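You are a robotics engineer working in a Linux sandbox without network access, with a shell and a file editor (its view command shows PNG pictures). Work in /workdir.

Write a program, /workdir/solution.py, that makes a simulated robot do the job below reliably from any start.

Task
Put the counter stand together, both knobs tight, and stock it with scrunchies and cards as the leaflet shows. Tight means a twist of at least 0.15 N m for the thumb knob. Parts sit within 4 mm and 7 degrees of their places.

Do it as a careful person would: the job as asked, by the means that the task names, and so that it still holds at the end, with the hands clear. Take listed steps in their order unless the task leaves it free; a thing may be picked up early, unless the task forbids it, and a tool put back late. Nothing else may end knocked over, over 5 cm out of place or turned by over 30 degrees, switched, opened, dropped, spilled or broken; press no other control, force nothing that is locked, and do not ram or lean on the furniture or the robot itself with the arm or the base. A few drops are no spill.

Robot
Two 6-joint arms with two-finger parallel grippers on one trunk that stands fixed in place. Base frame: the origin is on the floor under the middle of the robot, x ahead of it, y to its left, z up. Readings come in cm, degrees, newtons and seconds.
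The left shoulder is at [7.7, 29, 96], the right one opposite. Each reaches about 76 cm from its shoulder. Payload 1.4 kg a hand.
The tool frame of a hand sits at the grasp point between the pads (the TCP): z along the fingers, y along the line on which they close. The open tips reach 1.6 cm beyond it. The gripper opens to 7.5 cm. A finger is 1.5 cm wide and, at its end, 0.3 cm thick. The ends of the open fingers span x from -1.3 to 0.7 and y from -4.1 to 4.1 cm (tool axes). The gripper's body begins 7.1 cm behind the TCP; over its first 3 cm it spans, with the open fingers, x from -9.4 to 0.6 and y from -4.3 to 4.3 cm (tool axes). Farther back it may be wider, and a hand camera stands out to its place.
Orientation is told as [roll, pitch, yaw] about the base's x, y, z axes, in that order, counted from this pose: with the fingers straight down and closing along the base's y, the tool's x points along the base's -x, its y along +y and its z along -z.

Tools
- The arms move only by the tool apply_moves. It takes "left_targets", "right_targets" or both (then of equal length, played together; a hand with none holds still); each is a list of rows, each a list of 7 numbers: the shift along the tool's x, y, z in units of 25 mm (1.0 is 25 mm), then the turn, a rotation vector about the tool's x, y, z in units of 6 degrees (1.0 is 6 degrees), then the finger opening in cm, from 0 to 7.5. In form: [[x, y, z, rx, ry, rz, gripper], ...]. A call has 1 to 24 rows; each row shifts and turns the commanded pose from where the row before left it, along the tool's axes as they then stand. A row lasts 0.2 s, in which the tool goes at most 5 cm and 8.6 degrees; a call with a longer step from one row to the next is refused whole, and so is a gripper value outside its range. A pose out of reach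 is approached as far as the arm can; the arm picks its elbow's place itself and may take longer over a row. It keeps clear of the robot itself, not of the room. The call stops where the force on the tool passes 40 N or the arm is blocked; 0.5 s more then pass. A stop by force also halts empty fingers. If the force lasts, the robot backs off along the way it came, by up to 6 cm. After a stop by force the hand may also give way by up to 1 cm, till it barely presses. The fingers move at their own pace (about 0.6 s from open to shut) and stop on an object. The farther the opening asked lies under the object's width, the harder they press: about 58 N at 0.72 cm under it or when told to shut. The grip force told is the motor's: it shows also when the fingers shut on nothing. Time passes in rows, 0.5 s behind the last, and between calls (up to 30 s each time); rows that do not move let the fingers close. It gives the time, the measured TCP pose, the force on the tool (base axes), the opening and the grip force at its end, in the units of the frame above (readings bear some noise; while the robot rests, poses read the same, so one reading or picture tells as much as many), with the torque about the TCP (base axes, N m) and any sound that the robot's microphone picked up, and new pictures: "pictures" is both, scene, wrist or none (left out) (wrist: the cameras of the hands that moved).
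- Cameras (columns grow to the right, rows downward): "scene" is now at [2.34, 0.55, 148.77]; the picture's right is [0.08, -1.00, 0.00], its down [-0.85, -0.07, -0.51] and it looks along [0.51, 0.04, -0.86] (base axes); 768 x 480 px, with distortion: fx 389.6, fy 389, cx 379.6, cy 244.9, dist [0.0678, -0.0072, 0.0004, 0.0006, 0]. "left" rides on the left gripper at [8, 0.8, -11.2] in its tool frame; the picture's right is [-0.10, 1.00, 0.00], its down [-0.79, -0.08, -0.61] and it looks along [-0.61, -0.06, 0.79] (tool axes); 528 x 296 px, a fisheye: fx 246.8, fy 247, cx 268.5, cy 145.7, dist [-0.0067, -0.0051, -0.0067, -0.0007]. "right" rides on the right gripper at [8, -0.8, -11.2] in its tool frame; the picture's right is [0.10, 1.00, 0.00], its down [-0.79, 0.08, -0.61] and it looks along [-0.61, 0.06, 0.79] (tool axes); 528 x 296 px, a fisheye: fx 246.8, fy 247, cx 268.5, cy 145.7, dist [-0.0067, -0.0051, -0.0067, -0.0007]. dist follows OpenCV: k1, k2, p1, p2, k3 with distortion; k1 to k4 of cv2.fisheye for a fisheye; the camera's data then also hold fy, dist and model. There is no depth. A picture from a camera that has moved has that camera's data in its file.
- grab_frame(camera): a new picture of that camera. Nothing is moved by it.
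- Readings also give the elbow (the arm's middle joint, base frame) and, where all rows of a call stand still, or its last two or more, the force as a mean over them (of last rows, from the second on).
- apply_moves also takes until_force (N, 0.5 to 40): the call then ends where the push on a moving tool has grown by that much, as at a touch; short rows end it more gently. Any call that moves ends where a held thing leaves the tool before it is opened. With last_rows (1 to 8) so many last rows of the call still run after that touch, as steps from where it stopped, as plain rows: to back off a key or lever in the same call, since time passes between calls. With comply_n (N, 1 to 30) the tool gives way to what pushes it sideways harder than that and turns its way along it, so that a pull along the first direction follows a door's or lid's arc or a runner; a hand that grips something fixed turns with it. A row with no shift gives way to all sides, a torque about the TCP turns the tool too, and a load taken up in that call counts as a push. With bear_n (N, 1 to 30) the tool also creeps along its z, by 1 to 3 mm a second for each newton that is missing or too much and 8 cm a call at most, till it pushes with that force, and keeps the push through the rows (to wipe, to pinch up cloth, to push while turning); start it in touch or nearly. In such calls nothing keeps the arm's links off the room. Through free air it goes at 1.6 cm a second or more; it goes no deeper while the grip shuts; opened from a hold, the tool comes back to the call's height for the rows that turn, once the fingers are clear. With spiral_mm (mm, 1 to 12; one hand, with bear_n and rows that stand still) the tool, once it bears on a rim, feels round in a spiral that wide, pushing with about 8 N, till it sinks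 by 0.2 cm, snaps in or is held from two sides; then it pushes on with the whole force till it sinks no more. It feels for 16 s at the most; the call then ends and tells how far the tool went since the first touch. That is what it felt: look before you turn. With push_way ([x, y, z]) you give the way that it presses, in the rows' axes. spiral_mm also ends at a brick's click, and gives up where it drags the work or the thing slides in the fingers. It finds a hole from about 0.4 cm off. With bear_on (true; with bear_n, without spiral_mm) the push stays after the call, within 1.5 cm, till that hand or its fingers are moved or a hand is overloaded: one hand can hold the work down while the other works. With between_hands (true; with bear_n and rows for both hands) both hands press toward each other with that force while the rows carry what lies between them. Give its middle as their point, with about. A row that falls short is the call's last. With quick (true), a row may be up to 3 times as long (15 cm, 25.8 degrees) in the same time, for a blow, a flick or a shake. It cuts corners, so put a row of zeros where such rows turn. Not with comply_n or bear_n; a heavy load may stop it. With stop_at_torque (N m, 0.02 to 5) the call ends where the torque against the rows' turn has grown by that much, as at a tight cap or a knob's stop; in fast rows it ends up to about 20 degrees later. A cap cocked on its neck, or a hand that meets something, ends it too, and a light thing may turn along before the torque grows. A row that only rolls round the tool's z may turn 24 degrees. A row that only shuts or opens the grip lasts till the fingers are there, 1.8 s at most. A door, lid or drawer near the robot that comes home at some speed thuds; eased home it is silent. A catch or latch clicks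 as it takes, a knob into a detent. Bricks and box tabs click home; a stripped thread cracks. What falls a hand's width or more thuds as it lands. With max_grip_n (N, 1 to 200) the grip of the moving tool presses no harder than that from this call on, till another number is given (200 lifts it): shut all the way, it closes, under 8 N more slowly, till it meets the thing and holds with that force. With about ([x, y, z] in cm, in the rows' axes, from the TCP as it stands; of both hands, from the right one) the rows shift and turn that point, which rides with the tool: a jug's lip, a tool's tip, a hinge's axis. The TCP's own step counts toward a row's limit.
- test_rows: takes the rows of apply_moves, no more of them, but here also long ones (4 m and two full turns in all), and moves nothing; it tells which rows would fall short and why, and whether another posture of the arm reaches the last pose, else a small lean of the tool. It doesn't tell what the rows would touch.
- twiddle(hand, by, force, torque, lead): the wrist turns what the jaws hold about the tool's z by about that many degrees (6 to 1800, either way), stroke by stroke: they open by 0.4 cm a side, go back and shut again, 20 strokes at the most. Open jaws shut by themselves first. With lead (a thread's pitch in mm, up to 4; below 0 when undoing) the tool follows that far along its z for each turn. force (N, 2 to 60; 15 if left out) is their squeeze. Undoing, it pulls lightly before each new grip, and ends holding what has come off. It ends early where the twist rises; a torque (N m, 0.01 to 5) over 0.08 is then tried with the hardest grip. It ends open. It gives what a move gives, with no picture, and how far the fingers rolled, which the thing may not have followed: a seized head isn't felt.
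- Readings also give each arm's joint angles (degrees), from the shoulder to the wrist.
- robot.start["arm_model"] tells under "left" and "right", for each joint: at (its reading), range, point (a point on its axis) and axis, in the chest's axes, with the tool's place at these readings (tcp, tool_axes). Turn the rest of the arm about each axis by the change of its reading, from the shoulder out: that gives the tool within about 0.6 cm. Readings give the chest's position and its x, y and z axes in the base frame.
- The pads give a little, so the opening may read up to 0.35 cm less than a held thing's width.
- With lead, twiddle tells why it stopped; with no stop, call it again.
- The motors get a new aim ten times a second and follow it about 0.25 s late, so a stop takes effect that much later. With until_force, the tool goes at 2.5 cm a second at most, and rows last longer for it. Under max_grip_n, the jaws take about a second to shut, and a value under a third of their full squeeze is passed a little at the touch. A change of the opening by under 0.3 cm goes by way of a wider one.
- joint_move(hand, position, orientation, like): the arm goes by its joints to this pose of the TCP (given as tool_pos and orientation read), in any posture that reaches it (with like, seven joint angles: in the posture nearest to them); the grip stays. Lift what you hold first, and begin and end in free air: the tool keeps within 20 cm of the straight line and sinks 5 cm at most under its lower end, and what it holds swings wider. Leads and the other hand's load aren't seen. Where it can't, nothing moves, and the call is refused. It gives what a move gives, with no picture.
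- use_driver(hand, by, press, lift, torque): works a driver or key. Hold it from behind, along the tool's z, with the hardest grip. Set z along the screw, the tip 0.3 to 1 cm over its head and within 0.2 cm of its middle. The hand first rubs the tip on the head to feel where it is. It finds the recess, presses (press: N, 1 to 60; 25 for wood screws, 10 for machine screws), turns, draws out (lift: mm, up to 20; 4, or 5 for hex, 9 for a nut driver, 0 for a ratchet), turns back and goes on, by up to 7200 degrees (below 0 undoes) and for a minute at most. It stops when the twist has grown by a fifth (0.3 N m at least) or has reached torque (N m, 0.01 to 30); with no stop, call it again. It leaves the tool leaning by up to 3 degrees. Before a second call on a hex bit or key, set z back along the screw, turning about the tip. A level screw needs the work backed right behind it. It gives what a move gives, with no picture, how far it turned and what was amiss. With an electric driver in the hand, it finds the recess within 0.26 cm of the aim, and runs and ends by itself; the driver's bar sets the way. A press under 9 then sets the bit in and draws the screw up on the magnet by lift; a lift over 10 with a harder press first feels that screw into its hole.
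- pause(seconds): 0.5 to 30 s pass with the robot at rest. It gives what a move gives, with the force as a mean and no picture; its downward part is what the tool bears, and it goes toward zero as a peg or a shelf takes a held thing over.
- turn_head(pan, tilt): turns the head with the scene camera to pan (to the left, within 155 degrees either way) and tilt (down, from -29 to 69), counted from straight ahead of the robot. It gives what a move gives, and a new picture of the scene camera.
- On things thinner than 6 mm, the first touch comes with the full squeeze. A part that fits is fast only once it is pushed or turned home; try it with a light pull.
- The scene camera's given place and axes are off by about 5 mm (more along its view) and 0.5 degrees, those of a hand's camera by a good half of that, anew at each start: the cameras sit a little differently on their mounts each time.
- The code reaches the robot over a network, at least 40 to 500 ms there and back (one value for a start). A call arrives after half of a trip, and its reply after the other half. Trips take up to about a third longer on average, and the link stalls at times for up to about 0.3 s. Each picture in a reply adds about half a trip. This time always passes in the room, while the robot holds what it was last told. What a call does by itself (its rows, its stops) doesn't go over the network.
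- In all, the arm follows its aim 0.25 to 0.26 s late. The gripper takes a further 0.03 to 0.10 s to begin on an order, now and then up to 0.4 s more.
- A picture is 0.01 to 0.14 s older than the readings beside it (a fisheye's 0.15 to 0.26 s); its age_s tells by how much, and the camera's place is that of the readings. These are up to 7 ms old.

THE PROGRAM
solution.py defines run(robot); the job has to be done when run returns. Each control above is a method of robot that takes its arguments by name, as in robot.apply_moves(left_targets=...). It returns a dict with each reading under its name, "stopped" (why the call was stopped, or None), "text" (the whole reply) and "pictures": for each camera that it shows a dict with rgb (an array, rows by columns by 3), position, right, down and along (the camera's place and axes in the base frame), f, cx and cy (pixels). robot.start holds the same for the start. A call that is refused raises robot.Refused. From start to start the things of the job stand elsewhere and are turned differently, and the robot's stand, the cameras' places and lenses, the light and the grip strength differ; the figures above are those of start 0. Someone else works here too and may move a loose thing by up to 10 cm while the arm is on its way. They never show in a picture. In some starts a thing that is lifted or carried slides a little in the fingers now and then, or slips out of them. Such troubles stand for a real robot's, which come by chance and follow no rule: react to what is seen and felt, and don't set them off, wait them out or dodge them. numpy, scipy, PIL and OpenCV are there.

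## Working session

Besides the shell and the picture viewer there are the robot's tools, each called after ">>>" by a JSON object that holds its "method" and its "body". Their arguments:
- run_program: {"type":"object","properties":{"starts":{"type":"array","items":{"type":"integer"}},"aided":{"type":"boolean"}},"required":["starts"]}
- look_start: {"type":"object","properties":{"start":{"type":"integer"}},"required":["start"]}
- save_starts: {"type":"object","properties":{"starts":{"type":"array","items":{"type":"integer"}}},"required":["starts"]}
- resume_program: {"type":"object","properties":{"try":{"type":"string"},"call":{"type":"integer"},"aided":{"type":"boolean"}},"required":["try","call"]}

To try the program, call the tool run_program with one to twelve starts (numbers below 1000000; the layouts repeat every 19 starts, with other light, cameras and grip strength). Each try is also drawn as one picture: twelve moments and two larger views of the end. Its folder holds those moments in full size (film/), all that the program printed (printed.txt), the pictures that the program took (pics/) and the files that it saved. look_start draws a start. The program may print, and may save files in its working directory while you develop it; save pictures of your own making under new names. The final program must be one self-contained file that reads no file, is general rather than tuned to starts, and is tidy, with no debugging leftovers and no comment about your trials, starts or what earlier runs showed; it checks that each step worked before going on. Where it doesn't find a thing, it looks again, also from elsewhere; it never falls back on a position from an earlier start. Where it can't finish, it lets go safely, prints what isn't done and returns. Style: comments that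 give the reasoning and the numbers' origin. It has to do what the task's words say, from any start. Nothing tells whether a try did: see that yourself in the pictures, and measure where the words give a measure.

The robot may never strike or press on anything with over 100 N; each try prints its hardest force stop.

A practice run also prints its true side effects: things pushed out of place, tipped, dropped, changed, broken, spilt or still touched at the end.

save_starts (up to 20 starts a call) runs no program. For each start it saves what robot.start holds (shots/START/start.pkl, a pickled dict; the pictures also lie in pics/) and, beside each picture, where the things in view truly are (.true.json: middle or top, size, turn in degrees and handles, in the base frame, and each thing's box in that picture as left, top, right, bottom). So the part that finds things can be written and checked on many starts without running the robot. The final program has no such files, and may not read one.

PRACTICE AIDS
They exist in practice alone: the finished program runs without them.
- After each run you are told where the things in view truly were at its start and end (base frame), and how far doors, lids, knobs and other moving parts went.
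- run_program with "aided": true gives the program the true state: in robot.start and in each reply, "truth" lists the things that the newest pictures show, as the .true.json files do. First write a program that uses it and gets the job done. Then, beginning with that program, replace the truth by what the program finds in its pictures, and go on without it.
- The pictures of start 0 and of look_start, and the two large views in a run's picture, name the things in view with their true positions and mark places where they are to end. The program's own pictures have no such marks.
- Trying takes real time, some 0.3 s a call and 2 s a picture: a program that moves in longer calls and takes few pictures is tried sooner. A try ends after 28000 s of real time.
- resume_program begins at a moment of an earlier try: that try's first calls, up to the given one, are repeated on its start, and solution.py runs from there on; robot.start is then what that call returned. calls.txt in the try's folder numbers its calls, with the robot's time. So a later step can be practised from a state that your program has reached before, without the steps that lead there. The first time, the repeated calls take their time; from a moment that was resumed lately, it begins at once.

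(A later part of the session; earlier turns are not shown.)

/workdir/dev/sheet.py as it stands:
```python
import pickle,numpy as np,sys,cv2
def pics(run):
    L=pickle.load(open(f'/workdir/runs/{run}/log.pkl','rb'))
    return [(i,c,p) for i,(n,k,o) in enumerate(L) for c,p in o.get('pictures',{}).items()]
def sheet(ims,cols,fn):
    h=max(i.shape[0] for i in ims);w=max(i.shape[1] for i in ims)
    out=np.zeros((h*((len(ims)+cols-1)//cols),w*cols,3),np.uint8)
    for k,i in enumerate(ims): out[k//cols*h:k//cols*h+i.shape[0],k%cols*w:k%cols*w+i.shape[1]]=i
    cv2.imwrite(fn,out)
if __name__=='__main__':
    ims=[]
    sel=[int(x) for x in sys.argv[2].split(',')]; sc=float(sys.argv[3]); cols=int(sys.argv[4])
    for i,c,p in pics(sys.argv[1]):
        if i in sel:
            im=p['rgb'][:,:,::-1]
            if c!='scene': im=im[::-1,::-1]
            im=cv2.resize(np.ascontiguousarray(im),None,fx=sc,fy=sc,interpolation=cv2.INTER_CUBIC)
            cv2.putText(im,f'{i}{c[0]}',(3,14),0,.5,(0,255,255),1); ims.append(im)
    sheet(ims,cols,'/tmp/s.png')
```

View /tmp/s1.png

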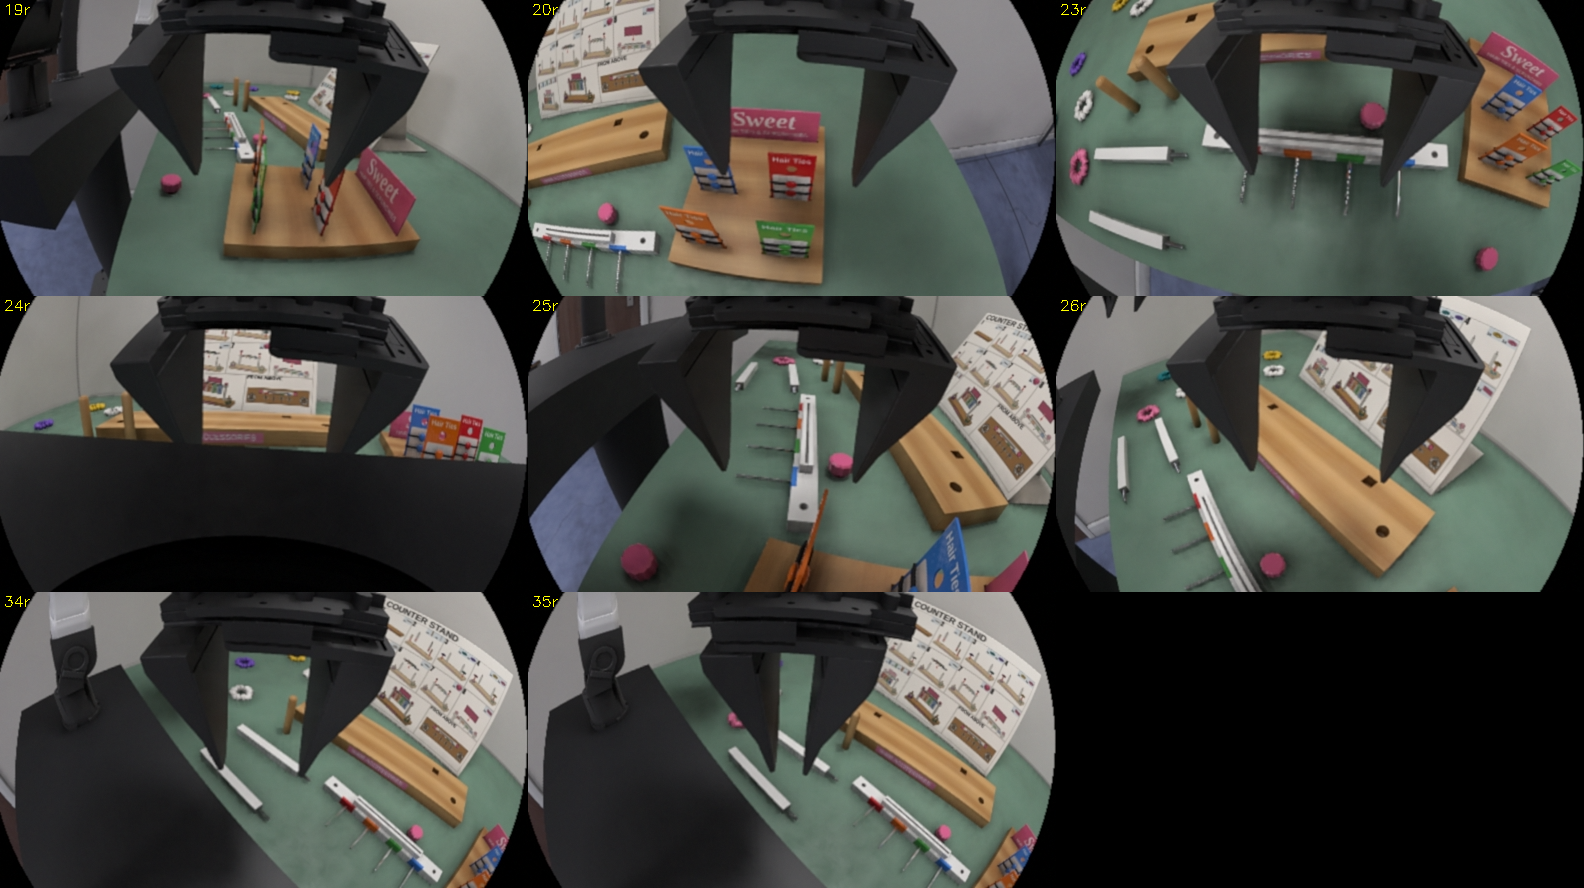

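View /tmp/s.png

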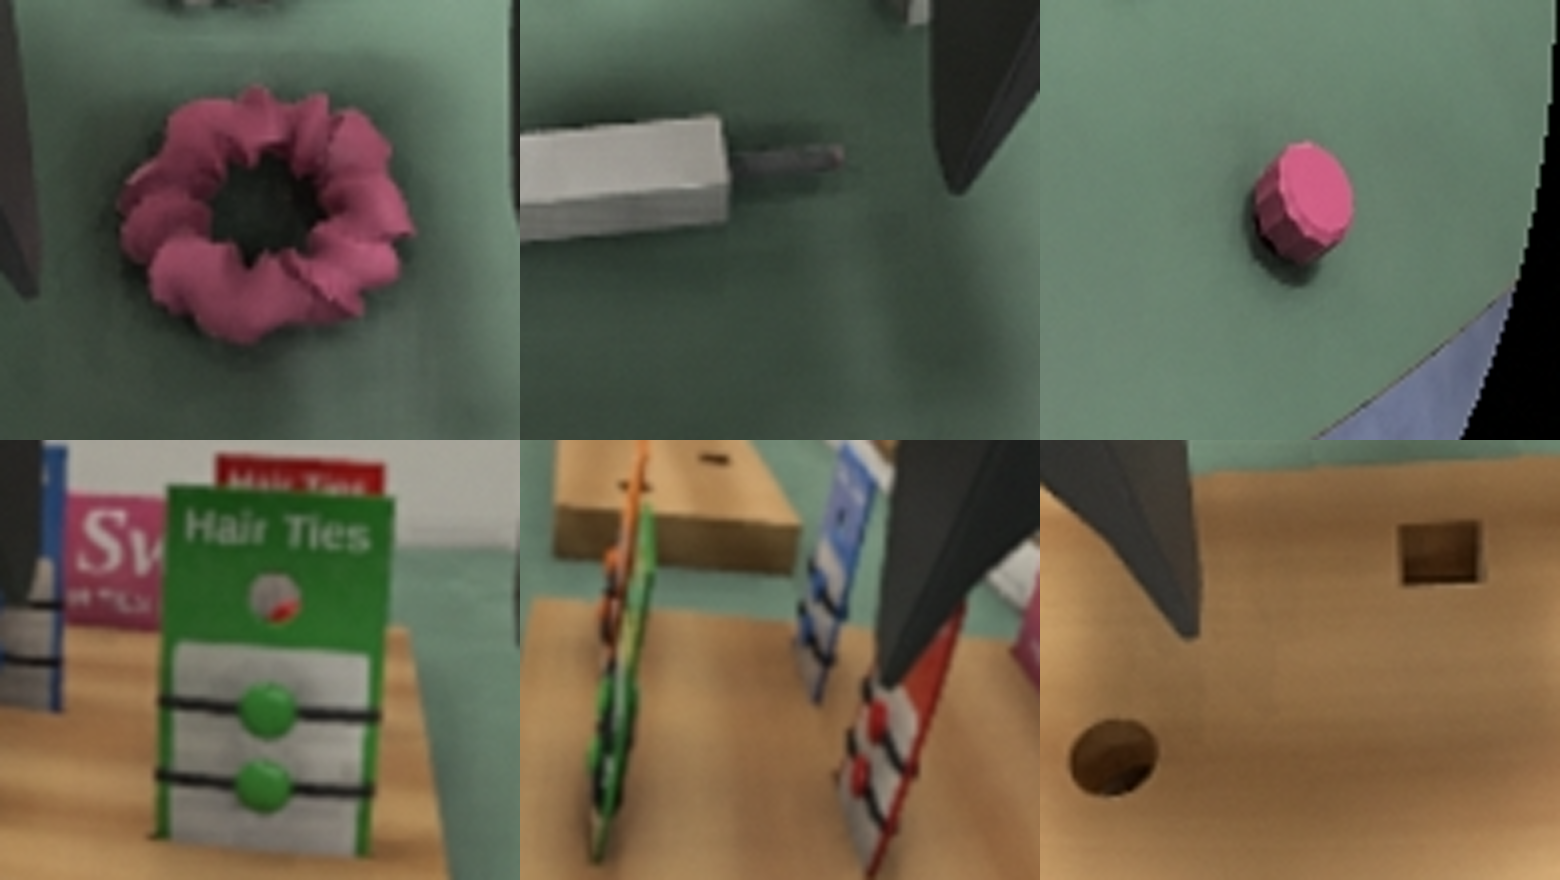

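```bash
cd /workdir
cat > /tmp/a.py <<'EOF'
import pickle,numpy as np,sys,cv2
sys.path.insert(0,'dev')
from sheet import *
np.set_printoptions(precision=3,suppress=True,linewidth=200)
def tab(rgb):
    x=rgb.reshape(-1,3).astype(float)+1
    r,b=np.log(x[:,0]/x[:,1]),np.log(x[:,2]/x[:,1])
    m=(r+b*.7<-.22)&(r>-.6)&(b>-.5)&(b<0)&(x[:,1]>70)
    return np.array([np.median(r[m]),np.median(b[m]),np.median(x[m,1])/100,r[m].std(),b[m].std()])
for st in range(19):
    s=pickle.load(open(f'shots/{st}/start.pkl','rb'))
    print(st,*[tab(s['pictures'][c]['rgb']) for c in ('scene','left','right')])
for i,c,p in pics('003_start5')[3:24:2]: print(i,c,tab(p['rgb']))
def hit(c,uv,z):
    K=np.array([[c['f'],0,c['cx']],[0,c['fy'],c['cy']],[0,0,1]])
    n=cv2.undistortPoints(np.array(uv,float).reshape(-1,1,2),K,c['dist']).reshape(-1,2)
    d=n[:,:1]*c['right']+n[:,1:]*c['down']+c['along']
    return c['position']+d*((z-c['position'][2])/d[:,2:])
c=pickle.load(open(f'shots/2/start.pkl','rb'))['pictures']['scene']
print(hit(c,[[140,431],[614,393],[170,297],[560,269]],89.3))
print(hit(c,[[98,261],[592,229],[151,67],[532,49],[311,123],[440,116]],74))
EOF
python3 /tmp/a.py
```

```text
0 [-0.204 -0.185  1.37   0.032  0.023] [-0.155 -0.192  1.37   0.029  0.022] [-0.181 -0.161  1.52   0.029  0.029]
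1 [-0.153 -0.163  1.44   0.021  0.018] [-0.148 -0.17   1.38   0.024  0.021] [-0.138 -0.177  1.58   0.02   0.017]
2 [-0.248 -0.092  1.32   0.024  0.022] [-0.257 -0.076  1.46   0.025  0.017] [-0.238 -0.086  1.33   0.026  0.031]
3 [-0.204 -0.165  1.46   0.027  0.021] [-0.178 -0.166  1.65   0.026  0.019] [-0.217 -0.146  1.51   0.027  0.026]
4 [-0.216 -0.095  1.27   0.021  0.019] [-0.202 -0.124  1.25   0.025  0.018] [-0.187 -0.114  1.23   0.02   0.023]
5 [-0.166 -0.185  1.3    0.023  0.017] [-0.199 -0.153  1.43   0.026  0.02 ] [-0.194 -0.159  1.24   0.022  0.021]
6 [-0.136 -0.201  1.39   0.024  0.016] [-0.137 -0.189  1.4    0.026  0.016] [-0.12  -0.173  1.57   0.017  0.021]
7 [-0.214 -0.13   1.17   0.024  0.018] [-0.149 -0.176  1.13   0.024  0.018] [-0.189 -0.12   1.25   0.021  0.024]
8 [-0.195 -0.154  1.09   0.027  0.018] [-0.156 -0.135  1.2    0.023  0.016] [-0.2   -0.126  1.14   0.027  0.022]
9 [-0.189 -0.135  1.11   0.021  0.017] [-0.211 -0.124  0.96   0.024  0.018] [-0.19  -0.118  1.12   0.02   0.023]
10 [-0.151 -0.217  1.19   0.026  0.018] [-0.16  -0.185  1.72   0.025  0.016] [-0.157 -0.179  1.26   0.022  0.019]
11 [-0.208 -0.151  1.19   0.023  0.018] [-0.197 -0.17   1.1    0.026  0.019] [-0.141 -0.192  1.19   0.017  0.017]
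12 [-0.171 -0.173  1.17   0.025  0.017] [-0.232 -0.138  1.24   0.027  0.018] [-0.188 -0.188  1.24   0.025  0.019]
13 [-0.191 -0.208  1.33   0.03   0.021] [-0.141 -0.225  1.42   0.028  0.02 ] [-0.159 -0.223  1.46   0.026  0.022]
14 [-0.208 -0.095  1.4    0.021  0.019] [-0.18  -0.135  1.45   0.025  0.021] [-0.188 -0.111  1.42   0.021  0.025]
15 [-0.221 -0.099  1.4    0.024  0.022] [-0.162 -0.127  1.48   0.026  0.019] [-0.149 -0.125  1.62   0.016  0.025]
16 [-0.184 -0.198  1.13   0.023  0.017] [-0.174 -0.201  1.02   0.024  0.017] [-0.156 -0.195  1.01   0.02   0.017]
17 [-0.193 -0.177  1.17   0.023  0.018] [-0.213 -0.17   1.02   0.026  0.018] [-0.172 -0.2    1.19   0.024  0.017]
18 [-0.185 -0.112  1.66   0.021  0.021] [-0.132 -0.144  1.57   0.028  0.021] [-0.155 -0.139  1.75   0.021  0.026]
3 scene [-0.168 -0.185  1.31   0.022  0.018]
5 left [-0.201 -0.156  1.32   0.019  0.017]
7 left [-0.199 -0.154  1.57   0.023  0.019]
9 left [-0.196 -0.156  1.52   0.021  0.018]
11 left [-0.202 -0.154  1.44   0.019  0.017]
13 left [-0.197 -0.151  1.48   0.018  0.012]
15 left [-0.202 -0.158  1.46   0.026  0.016]
18 right [-0.201 -0.163  1.2    0.022  0.018]
20 right [-0.203 -0.165  1.2    0.026  0.021]
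22 right [-0.198 -0.163  1.17   0.023  0.023]
24 right [-0.2   -0.164  1.09   0.023  0.022]
[[ -6.599  40.174  89.3  ]
 [ -6.806 -40.775  89.3  ]
 [ 15.664  40.183  89.3  ]
 [ 15.766 -38.804  89.3  ]]
[[ 30.436  70.038  74.   ]
 [ 30.217 -60.514  74.   ]
 [ 99.965  70.373  74.   ]
 [100.405 -61.713  74.   ]
 [ 73.74   16.77   74.   ]
 [ 73.63  -25.455  74.   ]]
```

```bash
cd /workdir/dev; cat > p10_geom.py <<'EOF'
import itertools

import cv2
import numpy as np
from scipy.spatial import ConvexHull
from scipy.spatial.transform import Rotation

# ---------------------------------------------------------------- poses
# A pose is a 4 x 4 matrix, lengths are in cm. A "twist" is a small change of a
# pose in its own axes: three shifts, then a rotation vector in radians.

DEG = np.pi / 180
EX, EY, EZ = np.eye(3)


def pose(position=(0, 0, 0), axes=np.eye(3)):
    out = np.eye(4)
    out[:3, :3], out[:3, 3] = axes, position
    return out


def shift(x=0.0, y=0.0, z=0.0):
    return pose((x, y, z))


def rot(vector):
    return cv2.Rodrigues(np.array(vector, float))[0]


def turn(axis, degrees):
    return pose(axes=rot(np.asarray(axis) * degrees * DEG))


def inv(at):
    return pose(-at[:3, :3].T @ at[:3, 3], at[:3, :3].T)


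def moved(at, twist):
    return at @ pose(twist[:3], rot(twist[3:]))


def twist_to(start, end):
    step = inv(start) @ end
    return np.r_[step[:3, 3], Rotation.from_matrix(step[:3, :3]).as_rotvec()]


def twist_map(at):
    """Matrix that turns a twist of a frame into the twist of the pose `at` riding on it."""
    back = at[:3, :3].T
    return np.block([[back, back @ np.cross(at[:3, 3], np.eye(3))], [np.zeros((3, 3)), back]])


def put(at, points):
    return np.asarray(points, float) @ at[:3, :3].T + at[:3, 3]


def norm(vectors):
    return np.linalg.norm(vectors, axis=-1)


def unit(vectors):
    return np.asarray(vectors) / np.maximum(norm(vectors), 1e-9)[..., None]


def heading(vector):
    return np.arctan2(vector[1], vector[0]) / DEG


def wrap(degrees, period=360):
    return (degrees + period / 2) % period - period / 2


def angle(a, b):
    return np.arccos(np.clip(unit(a) @ unit(b), -1, 1)) / DEG


def spread(cm, degrees):
    """Covariance of a twist from its standard deviations (one or three of each)."""
    return np.diag(np.r_[np.ones(3) * cm + 1e-3, (np.ones(3) * degrees + 1e-2) * DEG] ** 2)


EOF
cat > p20_vision.py <<'EOF'
# ---------------------------------------------------------------- pictures
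# A colour is the pair log(R/G), log(B/G) less that of the table top in the same
# picture, which takes out shade and colour cast. Each class is a line between two
# such pairs (its paler and its deeper look) and a tolerance round that line.
COLOURS = {
    "table": ((0.03, 0.02), (-0.07, -0.04), 0.07),
    "white": ((0.20, 0.13), (0.22, 0.11), 0.085),
    "wood": ((0.40, -0.22), (0.60, -0.62), 0.13),
    "pink": ((0.68, 0.33), (1.25, 0.62), 0.19),
    "purple": ((0.52, 0.80), (0.80, 1.30), 0.24),
    "teal": ((-0.45, 0.10), (-2.50, 0.18), 0.19),
    "yellow": ((0.36, -0.90), (0.50, -2.60), 0.19),
    "red": ((1.15, 0.12), (2.50, 0.20), 0.24),
    "orange": ((0.76, -0.45), (1.05, -1.15), 0.19),
    "green": ((-0.32, -0.38), (-1.20, -1.20), 0.24),
    "blue": ((-0.20, 0.50), (-0.80, 0.90), 0.24),
}


def sample(image, pixels):
    """Bilinear look-up; pixels has the shape (rows, columns, 2)."""
    return cv2.remap(image, pixels.astype(np.float32), None, cv2.INTER_LINEAR,
                     borderMode=cv2.BORDER_REPLICATE)


def disc(radius):
    return cv2.getStructuringElement(cv2.MORPH_ELLIPSE, (2 * radius + 1,) * 2)


class View:
    """A picture, its lens, and the pose `at` of its camera (axes: right, down, along)."""

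    def __init__(self, picture):
        self.rgb = picture["rgb"].astype(np.float32)
        axes = np.c_[picture["right"], picture["down"], picture["along"]]
        self.at = pose(picture["position"], Rotation.from_matrix(axes).as_matrix())
        self.told = self.at
        self.focal = np.array([picture["f"], picture["fy"]])
        self.centre = np.array([picture["cx"], picture["cy"]])
        self.dist = np.array(picture["dist"], float)
        self.fisheye = picture["model"] == "fisheye"
        self.hidden = np.ones(self.rgb.shape[:2], np.uint8)
        self.hidden[3:-3, 3:-3] = 0
        if self.fisheye:  # its picture is a circle as wide as the frame
            rows, columns = np.indices(self.hidden.shape)
            self.hidden[np.hypot(columns - self.centre[0], rows - self.centre[1]) > 255] = 1
        self.soft = cv2.GaussianBlur(self.rgb, (0, 0), 0.7)
        logs = np.log(self.soft + 3)
        self.light = np.log(self.soft.mean(2) + 3)
        chroma = logs[..., ::2] - logs[..., 1:2]
        table = np.array([-0.18, -0.15], np.float32)
        for reach in (0.14, 0.07):
            near = (norm(chroma - table) < reach) & (self.soft[..., 1] > 50)
            if near.sum() > 500:
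                table = np.median(chroma[near], 0)
        self.chroma = chroma - table
        self.table_light = np.percentile(self.light[near], 75) if near.any() else np.log(130)
        self.cache = {}

    def colour(self, name):
        """How well each pixel fits a class, from 0 to 1."""
        if name not in self.cache:
            if name == "any":
                out = np.ones_like(self.light)
            elif name == "dark":  # darker than all round it, as a hole is
                around = cv2.morphologyEx(self.light, cv2.MORPH_CLOSE, np.ones((31, 31)))
                out = (around - self.light) / 0.5 - 0.3
            else:
                pale, deep, tolerance = (np.float32(v) for v in COLOURS[name])
                line = deep - pale
                part = np.clip((self.chroma - pale) @ line / (line @ line), 0, 1)
                out = 2 - 1.5 * norm(self.chroma - pale - part[..., None] * line) / tolerance
                # The grippers are as colourless as the white parts, but far darker.
                dimmest = -0.75 if name == "white" else -2.0
                out = np.minimum(out, (self.light - self.table_light - dimmest) / 0.25)
            self.cache[name] = np.clip(out, 0, 1).astype(np.float32)
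        return self.cache[name]

    def slope(self, name, blur):
        """Gradient of a blurred class, scaled so that a clean border gives 1."""
        if (name, blur) not in self.cache:
            down, right = np.gradient(cv2.GaussianBlur(self.colour(name), (0, 0), blur))
            self.cache[name, blur] = np.dstack([right, down]) * np.float32(2.5 * blur)
        return self.cache[name, blur]

    def lens(self, points):
        """Pixels of points given in the camera's axes."""
        k = self.dist
        if self.fisheye:
            off = np.arctan2(norm(points[..., :2]), points[..., 2])[..., None]
            flat = unit(points[..., :2]) * off * np.polyval([*k[::-1], 1], np.minimum(off, 1.3) ** 2)
        else:
            flat = np.clip(points[..., :2] / np.maximum(points[..., 2:], 1e-3), -2, 2)
            square = (flat ** 2).sum(-1, keepdims=True)
            skew = k[[3, 2]]
            flat = flat * (np.polyval([k[4], k[1], k[0], 1], square) + 2 * (flat @ skew)[..., None]) + square * skew
        return flat * self.focal + self.centre

    def project(self, points):
        return self.lens(put(inv(self.at), points))

    def rays(self, pixels):
        flat = goal = (np.asarray(pixels, float) - self.centre) / self.focal
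        for _ in range(8):  # the distortion is mild, so plain iteration undoes it
            off = norm(flat)[..., None]
            ray = np.concatenate([unit(flat) * np.sin(off), np.cos(off)] if self.fisheye
                                 else [flat, np.ones_like(off)], -1)
            flat = flat + goal - (self.lens(ray) - self.centre) / self.focal
        return unit(ray) @ self.at[:3, :3].T

    def on_level(self, pixels, height):
        rays = self.rays(pixels)
        return self.at[:3, 3] + rays * (height - self.at[2, 3]) / np.minimum(rays[..., 2:], -1e-3)

    def shows(self, pixels):
        columns, rows = np.clip(np.rint(pixels), 0, np.array(self.hidden.shape[::-1]) - 1).astype(int).T
        return self.hidden[rows, columns] == 0


# ---------------------------------------------------------------- shapes

class Shape:
    """Convex solids and flat marks, kept as short pieces of edge.

    A piece is a row of five vectors: its middle, its extent, the normals of the two
    faces that meet there, and a direction that points out of the coloured area.
    """

    def __init__(self, pieces=np.zeros((0, 5, 3)), colours=(), solids=()):
        self.pieces, self.colours, self.solids = np.array(pieces), np.array(colours, "U8"), list(solids)

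    def __add__(self, other):
        return Shape(np.r_[self.pieces, other.pieces], np.r_[self.colours, other.colours],
                     self.solids + other.solids)

    def placed(self, at):
        pieces = self.pieces @ at[:3, :3].T
        pieces[:, 0] += at[:3, 3]
        return Shape(pieces, self.colours, [planes @ inv(at) for planes in self.solids])

    def entry(self, eye, points):
        """Where rays from eye through points first enter a solid; 1 is at the point."""
        first = np.full(len(points), np.inf)
        for planes in self.solids:
            rate = (points - eye) @ planes[:, :3].T + 1e-12
            cut = -(planes[:, :3] @ eye + planes[:, 3]) / rate
            enter = np.where(rate < 0, cut, 0).max(1)
            hit = enter < np.where(rate > 0, cut, np.inf).min(1)
            first[hit] = np.minimum(first, enter)[hit]
        return first

    def gap(self, points):
        """A lower bound of each point's distance from the solids."""
        gaps = [(points @ planes[:, :3].T + planes[:, 3]).max(1) for planes in self.solids]
        return np.min(gaps + [np.full(len(points), np.inf)], 0)


def cut_up(start, end, *vectors):
    count = int(np.ceil(norm(end - start) / 0.35))
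    return [[start + (end - start) * (i + 0.5) / count, (end - start) / count, *vectors] for i in range(count)]


def solid(colour, corners):
    """The convex hull of the corners; with no colour it only hides and blocks."""
    hull = ConvexHull(corners)
    pieces = []
    for face, neighbours in enumerate(hull.neighbors if colour else ()):
        for corner, other in enumerate(neighbours):
            a, b = hull.equations[[face, other], :3]
            if face < other and a @ b < 0.9999:
                pieces += cut_up(*hull.points[np.delete(hull.simplices[face], corner)], a, b, unit(a + b))
    return Shape(np.reshape(pieces, (-1, 5, 3)), [colour] * len(pieces),
                 [np.unique(hull.equations.round(6), axis=0)])


def box(colour, xs, ys, zs):
    return solid(colour, list(itertools.product(xs, ys, zs)))


def ring(radius, height=0.0, count=20):
    angles = (np.arange(count) + 0.5) * 2 * np.pi / count
    return np.c_[radius * np.cos(angles), radius * np.sin(angles), np.full(count, height)]


def turned(colour, *profile):
    """A round solid from (radius, height) pairs."""
    return solid(colour, np.concatenate([ring(*pair) for pair in profile]))


def mark(colour, corners, normal=EZ):
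    """A hole or a label on a face; the corners go anticlockwise round the normal."""
    corners = np.array(corners, float)
    pieces = []
    for start, end in zip(corners, np.roll(corners, -1, 0)):
        pieces += cut_up(start, end, normal, normal, unit(np.cross(end - start, normal)))
    return Shape(pieces, [colour] * len(pieces))


# ---------------------------------------------------------------- fitting shapes to pictures

class Outline:
    """The pieces of a shape's edge that a view should show, and how they move with a twist."""

    def __init__(self, view, shape, at, cover):
        self.view = view
        to_camera = inv(view.at) @ at
        eye = inv(to_camera)[:3, 3]
        middle, extent, face_a, face_b, out = shape.pieces.transpose(1, 0, 2)
        sight = unit(eye - middle)
        a, b = (sight * face_a).sum(1), (sight * face_b).sum(1)
        flat = (face_a == face_b).all(1)
        keep = np.flatnonzero(np.where(flat, a > 0.2, a * b < 0) & view.shows(view.lens(put(to_camera, middle))))
        middle, extent, flat = middle[keep], extent[keep], flat[keep]
        side = unit(np.cross(extent, sight[keep]))
        side *= np.sign((side * out[keep]).sum(1))[:, None]
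        # An outer edge counts only where the shape itself is not behind it.
        clear = shape.entry(eye, middle + 0.06 * side) > np.where(flat, 0.98, 1e9)
        if cover is not None:
            for margin in (-0.15, 0.15):
                clear &= cover.entry(view.at[:3, 3], put(at, middle + margin * side)) > 0.97
        pixels = view.lens(put(to_camera, middle))
        along = (view.lens(put(to_camera, middle + 0.01 * extent)) - pixels) * 100
        normals = unit(along)[:, ::-1] * [1, -1]
        normals *= np.sign(((view.lens(put(to_camera, middle + 0.01 * side)) - pixels) * normals).sum(1))[:, None]
        self.pixels, self.normals, self.points = pixels[clear], normals[clear], middle[clear]
        self.colours = shape.colours[keep][clear]
        self.weights = np.minimum(norm(along[clear]) / 3, 1)  # pieces under 3 px share their evidence
        self.flow = np.stack([view.lens(put(moved(to_camera, step), self.points)) - self.pixels
                              for step in np.eye(6) * 1e-4], -1) * 1e4

    def scores(self, twists, blur):
        """How much border of the right colour lies under the outline, for each twist."""
        total = np.zeros(len(twists))
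        thin = 1 + len(self.pixels) // 250
        for name in set(self.colours):
            pick = np.flatnonzero(self.colours == name)[::thin]
            pixels = self.pixels[pick, :, None] + self.flow[pick] @ twists.T + 0.5
            slope = self.view.slope(name, blur)
            slope = slope[np.clip(pixels[:, 1], 0, len(slope) - 1).astype(int),
                          np.clip(pixels[:, 0], 0, slope.shape[1] - 1).astype(int)]
            total += thin * self.weights[pick] @ np.maximum(-np.einsum("ntk,nk->nt", slope, self.normals[pick]), 0)
        return total

    def edges(self, reach):
        """Offset in pixels to the likeliest edge across each piece, and the trust in it."""
        steps = np.arange(-reach - 3, reach + 3.1, 0.5)
        line = self.pixels[:, None] + steps[:, None] * self.normals[:, None]
        rgb = sample(self.view.soft, line)
        fits = np.zeros(line.shape[:2])
        for name in set(self.colours):
            fits[self.colours == name] = sample(self.view.colour(name), line[self.colours == name])
        lit = (rgb / 255) ** GAMMA
        change = norm(lit[:, 7:-5] - lit[:, 5:-7])
        contrast = norm(rgb[:, 9:-3] - rgb[:, 3:-9]) / (norm(rgb[:, 6:-6]) + 30)
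        inside, outside = np.maximum(fits[:, :-12], fits[:, 3:-9]), fits[:, 12:]
        trust = np.clip(contrast / 0.15 - 0.2, 0, 1) * inside * (1 - 0.6 * outside)
        before, here, after = change[:, :-2], change[:, 1:-1], change[:, 2:]
        trust = trust[:, 1:-1] * (here >= before) * (here > after)
        best = (trust * (contrast[:, 1:-1] + 0.1) * np.exp(-(steps[7:-7] / reach) ** 2)).argmax(1)
        before, here, after, trust = (v[np.arange(len(best)), best] for v in (before, here, after, trust))
        peak = np.clip((after - before) / (4 * here - 2 * before - 2 * after + 1e-9), -1, 1)
        return steps[7 + best] + 0.5 * peak, trust


GAMMA = 1.0


class Fit:
    """The pose `at` of a shape that best explains some views, given a guess and its covariance.

    A random search on blurred colour maps gets within a pixel or two; least squares on
    the sharp edges does the rest. `match` is the share of the outline that was found,
    `seen` its length in pieces, `info` the inverse covariance that the pictures give.
    """

    def __init__(self, views, shape, guess, doubt, cover=None):
        self.at, self.info, self.match, self.seen = guess, np.zeros((6, 6)), 0.0, 0.0
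        self.views, self.shape, self.cover = views, shape, cover
        self.guess, self.stiffness, self.doubt = guess, np.linalg.inv(doubt), doubt
        self.search(doubt)
        for reach, slack in ((4, 1.5), (3, 0.8), (2.5, 0.5)):
            self.refine(reach, slack)

    def outlines(self):
        found = [Outline(view, self.shape, self.at, self.cover) for view in self.views]
        return [outline for outline in found if len(outline.pixels)]

    def search(self, doubt):
        random = np.random.default_rng(0)
        for _ in range(7):
            outlines = self.outlines()
            if not outlines:
                return
            wander = [np.sqrt(np.einsum("nki,ij,nkj->n", o.flow, doubt, o.flow).mean()) for o in outlines]
            if max(wander) < 1.5:
                return
            twists = random.standard_normal((700, 6)) @ np.linalg.cholesky(doubt).T * 1.2
            twists[0] = 0
            score = sum(o.scores(twists, 1.5 if w < 7 else 3 if w < 16 else 6) for o, w in zip(outlines, wander))
            away = twists + twist_to(self.guess, self.at)
            score = score / max(score.max(), 1) - 0.004 * ((away @ self.stiffness) * away).sum(1)
            best = twists[np.argsort(-score)[:25]]
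            self.at = moved(self.at, best[0])
            doubt = 0.6 * np.cov(best.T) + 0.03 * doubt

    def refine(self, reach, slack):
        outlines = self.outlines()
        if not outlines:
            return
        offset, trust = np.concatenate([o.edges(reach) for o in outlines], 1)
        rate = np.concatenate([np.einsum("nk,nki->ni", o.normals, o.flow) for o in outlines])
        weights = np.concatenate([o.weights for o in outlines])
        away, step = twist_to(self.guess, self.at), np.zeros(6)
        for _ in range(6):
            # Neighbouring pieces err together, so each is given an error of a whole pixel.
            weight = weights * trust / (1 + ((offset - rate @ step) / slack) ** 2)
            self.info = (rate.T * weight) @ rate
            self.doubt = np.linalg.inv(self.info + self.stiffness)
            step = self.doubt @ (rate.T @ (weight * offset) - self.stiffness @ away)
        self.at = moved(self.at, step)
        self.seen = weights @ ((abs(offset - rate @ step) < 1.3) & (trust > 0.15))
        self.match = self.seen / weights.sum()


EOF
cat > p30_parts.py <<'EOF'
TABLE = 74.0
def make(g):
    S={}
    s = box("wood", (-5.5, 5.5), (-21, 21), (0, 2.6))
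    for y in (-1, 1):
        s += mark("dark", ring(g['sq']*2**.5, 2.6, 4) + (g['sqx'], y*g['sqy'], 0)) + mark("dark", ring(g['rr'], 2.6) + (g['rx'], y*g['ry'], 0))
    S['plinth']=s
    S['upright']=box("white", (-g['uw'], g['uw']), (-g['uw'], g['uw']), (0, g['ul']))
    S['post']=turned("wood", (g['pr'],0),(g['pr'],g['ph']),(g['pt'],8.8))
    return S
G=dict(sq=.85,sqx=2.6,sqy=11.5,rr=.85,rx=-1.5,ry=18,ul=15,uw=.8,pr=.8,ph=8.3,pt=.4)
EOF
cat > lab.py <<'EOF'
import sys,pickle,glob,json,time
sys.path.insert(0,'/workdir/dev')
from sheet import sheet
for f in sorted(glob.glob('/workdir/dev/p[0-9][0-9]_*.py')): exec(compile(open(f).read(),f,'exec'))
np.set_printoptions(precision=2,suppress=True,linewidth=200)
def draw(view,items,sc=1.0,label='',crop=None):
    im=cv2.resize(view.rgb[:,:,::-1].astype(np.uint8),None,fx=sc,fy=sc,interpolation=cv2.INTER_CUBIC)
    for shape,at,col in items:
        o=Outline(view,shape,at,None)
        for p in o.pixels:
            x,y=np.rint((p+.5)*sc-.5).astype(int); im[y:y+1+(sc>2),x:x+1+(sc>2)]=col
    if crop is not None:
        (x,y),w,h=crop; im=cv2.getRectSubPix(im,(int(w*sc),int(h*sc)),(float(x*sc),float(y*sc)))
    if view.fisheye: im=im[::-1,::-1]
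    im=np.ascontiguousarray(im); cv2.putText(im,label,(3,14),0,.5,(0,255,255),1)
    return im
def true_pose(t):
    n=t['name'];c=np.array(t['centre'])
    if 'upright' in n: return pose(c)@turn(EZ,t['yaw']+180)@turn(EY,90)@shift(z=-8.6)
    return shift(c[0],c[1],t['foot_top_z'][0])@turn(EZ,t['yaw']+90)
EOF
cat > /tmp/a.py <<'EOF'
exec(open('/workdir/dev/lab.py').read())
S=make(G); ims=[]; D=[]
for st in (5,8,13):
    L=pickle.load(open(f'/workdir/runs/003_start{st}/log.pkl','rb'))
    W=Shape()
    for t in L[0][2]['truth']:
        k=t['name'].split()[-1]
        if k in S: W+=S[k].placed(true_pose(t))
    for h in('left','right'):
        P=[(i,o) for i,(n,k,o) in enumerate(L) if h in o.get('pictures',{}) and o[h+'_gripper_width']>7]
        m=np.percentile([o['pictures'][h]['rgb'].max(2) for i,o in P],70,axis=0)<80
        m=cv2.dilate(cv2.morphologyEx(m.astype(np.uint8),cv2.MORPH_CLOSE,disc(5)),disc(4))
        for i,o in P:
            t0=time.time(); v=View(o['pictures'][h]); v.hidden|=m
            tool=v.at@shift(z=13.7)
            f=Fit([v],W.placed(inv(tool)),tool,spread(.8,3))
            v.at=tool@inv(f.at)@v.at
            e=twist_to(f.at,tool); R=tool[:3,:3]
            print(st,h,i,R@e[:3],R@e[3:]/DEG,round(f.match,2),int(f.seen),np.sqrt(np.diag(f.doubt))[[2,3]]*[1,57],round(time.time()-t0,2))
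            D.append(dict(st=st,h=h,i=i,o={k:x for k,x in o.items()},at=v.at,mask=m,info=f.info,match=f.match,seen=f.seen,truth=L[0][2]['truth']))
            if st==5 and i in(7,8,9,10,20,21): ims.append(draw(v,[(W,np.eye(4),(255,0,0))],1.5,str(i)))
sheet(ims,2,'/tmp/s.png'); pickle.dump(D,open('/tmp/D.pkl','wb'))
EOF
python3 /tmp/a.py
```

```text
5 left 0 [0.5  0.72 0.48] [ 0.97  2.04 -2.28] 0.9 262 [0.07 0.18] 0.13
5 left 4 [0.02 0.73 0.89] [ 0.57  2.55 -2.16] 0.78 218 [0.1  0.16] 0.13
5 left 5 [0.67 1.18 0.54] [ 1.59  1.75 -2.32] 0.91 258 [0.03 0.19] 0.1
5 left 6 [0.76 0.85 0.38] [ 0.81  1.1  -2.69] 0.94 283 [0.04 0.24] 0.08
5 left 7 [0.58 1.08 0.15] [ 2.3   1.01 -2.17] 0.82 208 [0.04 0.17] 0.08
5 left 8 [0.61 0.46 0.17] [ 1.77  1.49 -2.13] 0.86 314 [0.02 0.1 ] 0.1
5 left 9 [0.12 0.96 0.09] [ 1.71  1.23 -2.23] 0.73 198 [0.03 0.38] 0.08
5 left 10 [0.56 0.1  0.13] [ 0.76  1.83 -2.21] 0.8 264 [0.04 0.2 ] 0.09
5 left 11 [ 0.47  0.97 -0.16] [ 2.79  1.14 -1.55] 0.94 277 [0.04 0.09] 0.13
5 left 12 [-0.29  0.61 -0.09] [ 2.71  0.11 -1.46] 1.0 48 [0.61 1.66] 0.06
5 left 13 [ 0.56  0.36 -0.02] [ 2.56  1.32 -1.23] 0.93 351 [0.03 0.11] 0.18
5 left 14 [ 0.39  1.23 -0.57] [ 3.55  0.62 -1.19] 0.98 373 [0.03 0.09] 0.08
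5 left 15 [-0.01  0.86  0.1 ] [ 2.68  1.46 -2.4 ] 0.86 318 [0.03 0.1 ] 0.15
5 right 0 [-0.02 -0.43 -0.21] [ 0.17 -3.2  -0.4 ] 0.88 160 [0.32 0.35] 0.09
5 right 17 [-0.11 -0.16  0.42] [ 0.92 -3.03  0.13] 0.94 92 [0.31 0.47] 0.06
5 right 18 [ 0.11 -0.51 -0.07] [ 0.24 -2.52 -0.32] 0.88 87 [0.32 0.23] 0.08
5 right 19 [-0.37 -0.45  0.14] [ 0.85 -2.83 -0.31] 0.83 94 [0.4 0.8] 0.06
5 right 20 [-0.36  0.54 -0.04] [ 2.23 -1.33 -0.44] 0.85 276 [0.03 0.14] 0.11
5 right 21 [-0.2   0.43 -0.49] [ 1.55 -2.95 -0.81] 0.83 281 [0.09 0.12] 0.1
5 right 22 [-0.15  0.29 -0.51] [ 1.62 -2.93 -0.79] 0.84 282 [0.09 0.12] 0.1
5 right 23 [-0.13  0.29 -0.53] [ 1.63 -2.93 -0.78] 0.83 276 [0.09 0.12] 0.09
5 right 24 [-0.11  0.28 -0.53] [ 1.58 -2.9  -0.7 ] 0.83 278 [0.09 0.12] 0.1
5 right 25 [-0.15  0.28 -0.55] [ 1.57 -2.82 -0.95] 0.84 279 [0.09 0.12] 0.09
5 right 26 [-0.21 -0.06 -0.47] [ 1.8  -2.97 -0.68] 0.77 248 [0.09 0.14] 0.09
5 right 27 [-0.23  0.   -0.5 ] [ 1.91 -2.92 -0.69] 0.77 247 [0.09 0.15] 0.09
5 right 28 [-0.2  -0.04 -0.49] [ 1.82 -3.02 -0.7 ] 0.8 252 [0.09 0.14] 0.09
5 right 29 [ 0.18  0.47 -0.29] [ 2.13 -2.41 -0.3 ] 0.89 302 [0.08 0.16] 0.09
5 right 30 [-0.03  0.41 -0.26] [ 2.03 -2.37 -0.65] 0.86 291 [0.08 0.16] 0.1
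8 left 0 [ 0.51 -0.19  0.16] [ 0.03 -1.59  2.87] 0.82 236 [0.08 0.27] 0.11
8 left 4 [-0.16  1.04  0.6 ] [ 0.17 -1.04  2.85] 0.64 155 [0.07 0.27] 0.09
8 left 5 [0.17 0.56 0.71] [-0.42 -1.22  2.95] 0.58 163 [0.13 0.23] 0.09
8 left 6 [ 0.6   0.02 -0.34] [ 0.68 -2.43  2.64] 0.89 275 [0.07 0.32] 0.1
8 left 7 [ 0.55 -0.05 -0.36] [ 0.76 -2.03  2.66] 0.89 272 [0.07 0.33] 0.08
8 left 8 [ 0.54 -0.01 -0.39] [ 0.77 -2.06  2.69] 0.9 275 [0.07 0.32] 0.1
8 left 9 [ 0.45 -0.23 -0.43] [ 0.86 -2.31  2.64] 0.81 218 [0.06 0.19] 0.09
8 left 10 [ 0.35  0.22 -0.61] [ 0.95 -2.59  2.23] 0.74 223 [0.07 0.14] 0.09
8 left 11 [ 0.46  0.21 -0.68] [ 0.9  -2.55  2.23] 0.73 217 [0.07 0.14] 0.09
8 left 12 [ 0.48  0.2  -0.72] [ 0.87 -2.46  2.24] 0.72 215 [0.07 0.14] 0.13
8 left 13 [ 0.43  0.19 -0.7 ] [ 0.89 -2.45  2.29] 0.73 217 [0.07 0.14] 0.11
8 left 14 [ 0.44 -0.09 -0.45] [ 0.65 -2.69  2.73] 0.92 237 [0.09 0.15] 0.1
8 left 15 [ 0.45 -0.03 -0.46] [ 0.58 -2.67  2.52] 0.93 238 [0.09 0.15] 0.11
8 left 16 [ 0.48  0.01 -0.43] [ 0.65 -2.58  2.62] 0.92 234 [0.09 0.16] 0.09
8 right 0 [ 0.31  0.08 -0.21] [ 0.18 -1.52  0.05] 0.84 235 [0.12 0.29] 0.09
8 right 18 [-0.29 -0.5  -0.27] [-1.18 -2.48 -3.14] 0.6 66 [0.72 0.68] 0.08
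8 right 19 [-0.11 -0.12 -0.06] [-1.27 -0.69  0.21] 0.73 93 [0.58 0.37] 0.07
8 right 20 [ 0.05  0.11 -0.27] [-0.94 -1.34 -0.63] 0.77 100 [0.57 0.75] 0.07
8 right 21 [ 0.24  0.26 -0.35] [ 0.11 -1.56 -0.36] 0.73 229 [0.04 0.24] 0.09
8 right 22 [ 0.2   0.22 -0.6 ] [-0.58 -2.2   0.  ] 0.81 172 [0.19 0.25] 0.09
8 right 23 [ 0.22  0.21 -0.72] [-0.37 -2.2   0.05] 0.68 184 [0.14 0.16] 0.09
8 right 24 [ 0.03 -0.2  -1.04] [-0.42 -4.08 -0.01] 0.43 126 [0.51 0.44] 0.09
8 right 25 [-0.27  0.24 -0.1 ] [-0.76 -1.93 -0.14] 0.85 191 [0.07 0.18] 0.08
8 right 26 [-0.16  0.28 -0.15] [-0.5  -1.79 -0.67] 0.81 241 [0.05 0.24] 0.08
8 right 27 [0.69 0.52 0.51] [ 0.2  -3.28 -0.35] 0.78 243 [0.1  0.26] 0.07
8 right 28 [ 0.17  0.5  -0.22] [-0.63 -1.85 -0.52] 0.81 303 [0.05 0.26] 0.08
8 right 29 [-0.01  0.46 -0.33] [-0.69 -1.68 -0.51] 0.81 302 [0.06 0.25] 0.07
8 right 30 [ 0.29  0.25 -0.26] [ 0.25 -1.47 -0.38] 0.81 224 [0.08 0.3 ] 0.08
8 right 31 [ 0.01  0.15 -0.23] [-0.01 -1.73 -0.31] 0.86 188 [0.09 0.29] 0.08
13 left 0 [0.31 0.28 0.55] [1.68 2.97 2.49] 0.87 286 [0.07 0.26] 0.09
13 left 4 [ 0.3  -0.64  0.13] [-1.21  2.29  2.37] 0.79 153 [0.21 0.28] 0.08
13 left 5 [ 0.15 -0.68 -0.11] [-3.15  2.39  2.17] 0.77 149 [0.25 0.17] 0.08
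13 left 6 [0.22 0.63 0.3 ] [1.96 2.66 2.23] 0.91 294 [0.03 0.13] 0.1
13 left 7 [0.44 0.22 0.49] [2.24 2.13 1.72] 0.9 297 [0.04 0.21] 0.09
13 left 8 [ 0.25  0.67 -0.12] [2.67 1.95 2.29] 0.75 231 [0.04 0.22] 0.09
13 left 9 [-0.07  0.3   0.06] [2.25 3.01 2.77] 0.76 211 [0.04 0.13] 0.09
13 left 10 [-0.04  0.63 -0.2 ] [1.18 2.95 2.21] 0.73 197 [0.03 0.13] 0.08
13 left 11 [-1.57  0.68 -1.45] [1.74 5.1  1.6 ] 0.78 223 [0.03 0.14] 0.09
13 left 12 [-0.49  0.42  0.17] [0.79 1.25 1.41] 0.76 214 [0.03 0.15] 0.08
13 left 13 [0.16 0.28 0.96] [ 0.27 -0.65  1.38] 0.78 216 [0.03 0.17] 0.09
13 left 14 [-0.19 -0.25 -0.19] [0.14 2.66 2.33] 0.77 178 [0.11 0.35] 0.09
13 left 15 [0.08 0.29 0.48] [1.28 3.56 2.35] 0.88 259 [0.11 0.21] 0.1
13 left 16 [0.52 0.41 0.55] [2.41 1.3  2.3 ] 0.87 305 [0.05 0.17] 0.09
13 right 0 [-0.11  0.14 -0.17] [-0.35 -0.83 -0.4 ] 0.78 120 [0.55 0.44] 0.07
13 right 18 [-0.98 -0.76  0.1 ] [-0.08 -1.97 -0.9 ] 0.64 86 [0.66 0.46] 0.07
13 right 19 [-0.26 -0.24 -0.1 ] [-0.35 -0.29  0.  ] 0.61 78 [0.56 0.38] 0.08
13 right 20 [-0.12 -0.19  0.28] [-0.21 -0.47 -0.68] 0.79 117 [0.47 0.66] 0.07
13 right 21 [-0.18  0.14 -0.01] [-0.2  -1.22 -0.63] 0.84 282 [0.06 0.2 ] 0.08
13 right 22 [0.14 0.21 0.18] [-0.58 -2.16  0.19] 0.8 102 [0.49 0.56] 0.07
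13 right 23 [ 0.59 -0.23 -0.25] [-0.33 -0.91  0.55] 0.84 80 [0.26 0.56] 0.07
13 right 24 [-1.31  0.01 -3.5 ] [ 0.37 -6.56  2.27] 0.38 54 [0.8  0.52] 0.1
13 right 25 [ 0.03 -0.41 -0.11] [-0.31 -1.12  0.18] 0.66 100 [0.18 0.19] 0.07
13 right 26 [-0.52 -0.02  0.07] [-0.35 -0.98 -0.77] 0.83 170 [0.1  0.35] 0.09
13 right 27 [-0.31  0.22  0.17] [-0.45 -1.63 -0.93] 0.72 176 [0.06 0.66] 0.07
13 right 28 [-0.64 -0.17  0.38] [-0.21 -0.4  -1.15] 0.83 261 [0.11 0.18] 0.09
13 right 29 [-0.38  0.26  0.1 ] [-0.09  0.26 -0.88] 0.99 49 [0.64 1.53] 0.05
13 right 30 [-0.21  0.08  0.39] [ 0.07 -0.7  -0.76] 0.86 213 [0.1  0.18] 0.08
13 right 31 [-0.72  0.07  0.04] [ 0.04 -0.65 -0.82] 0.8 135 [0.13 0.31] 0.08
```

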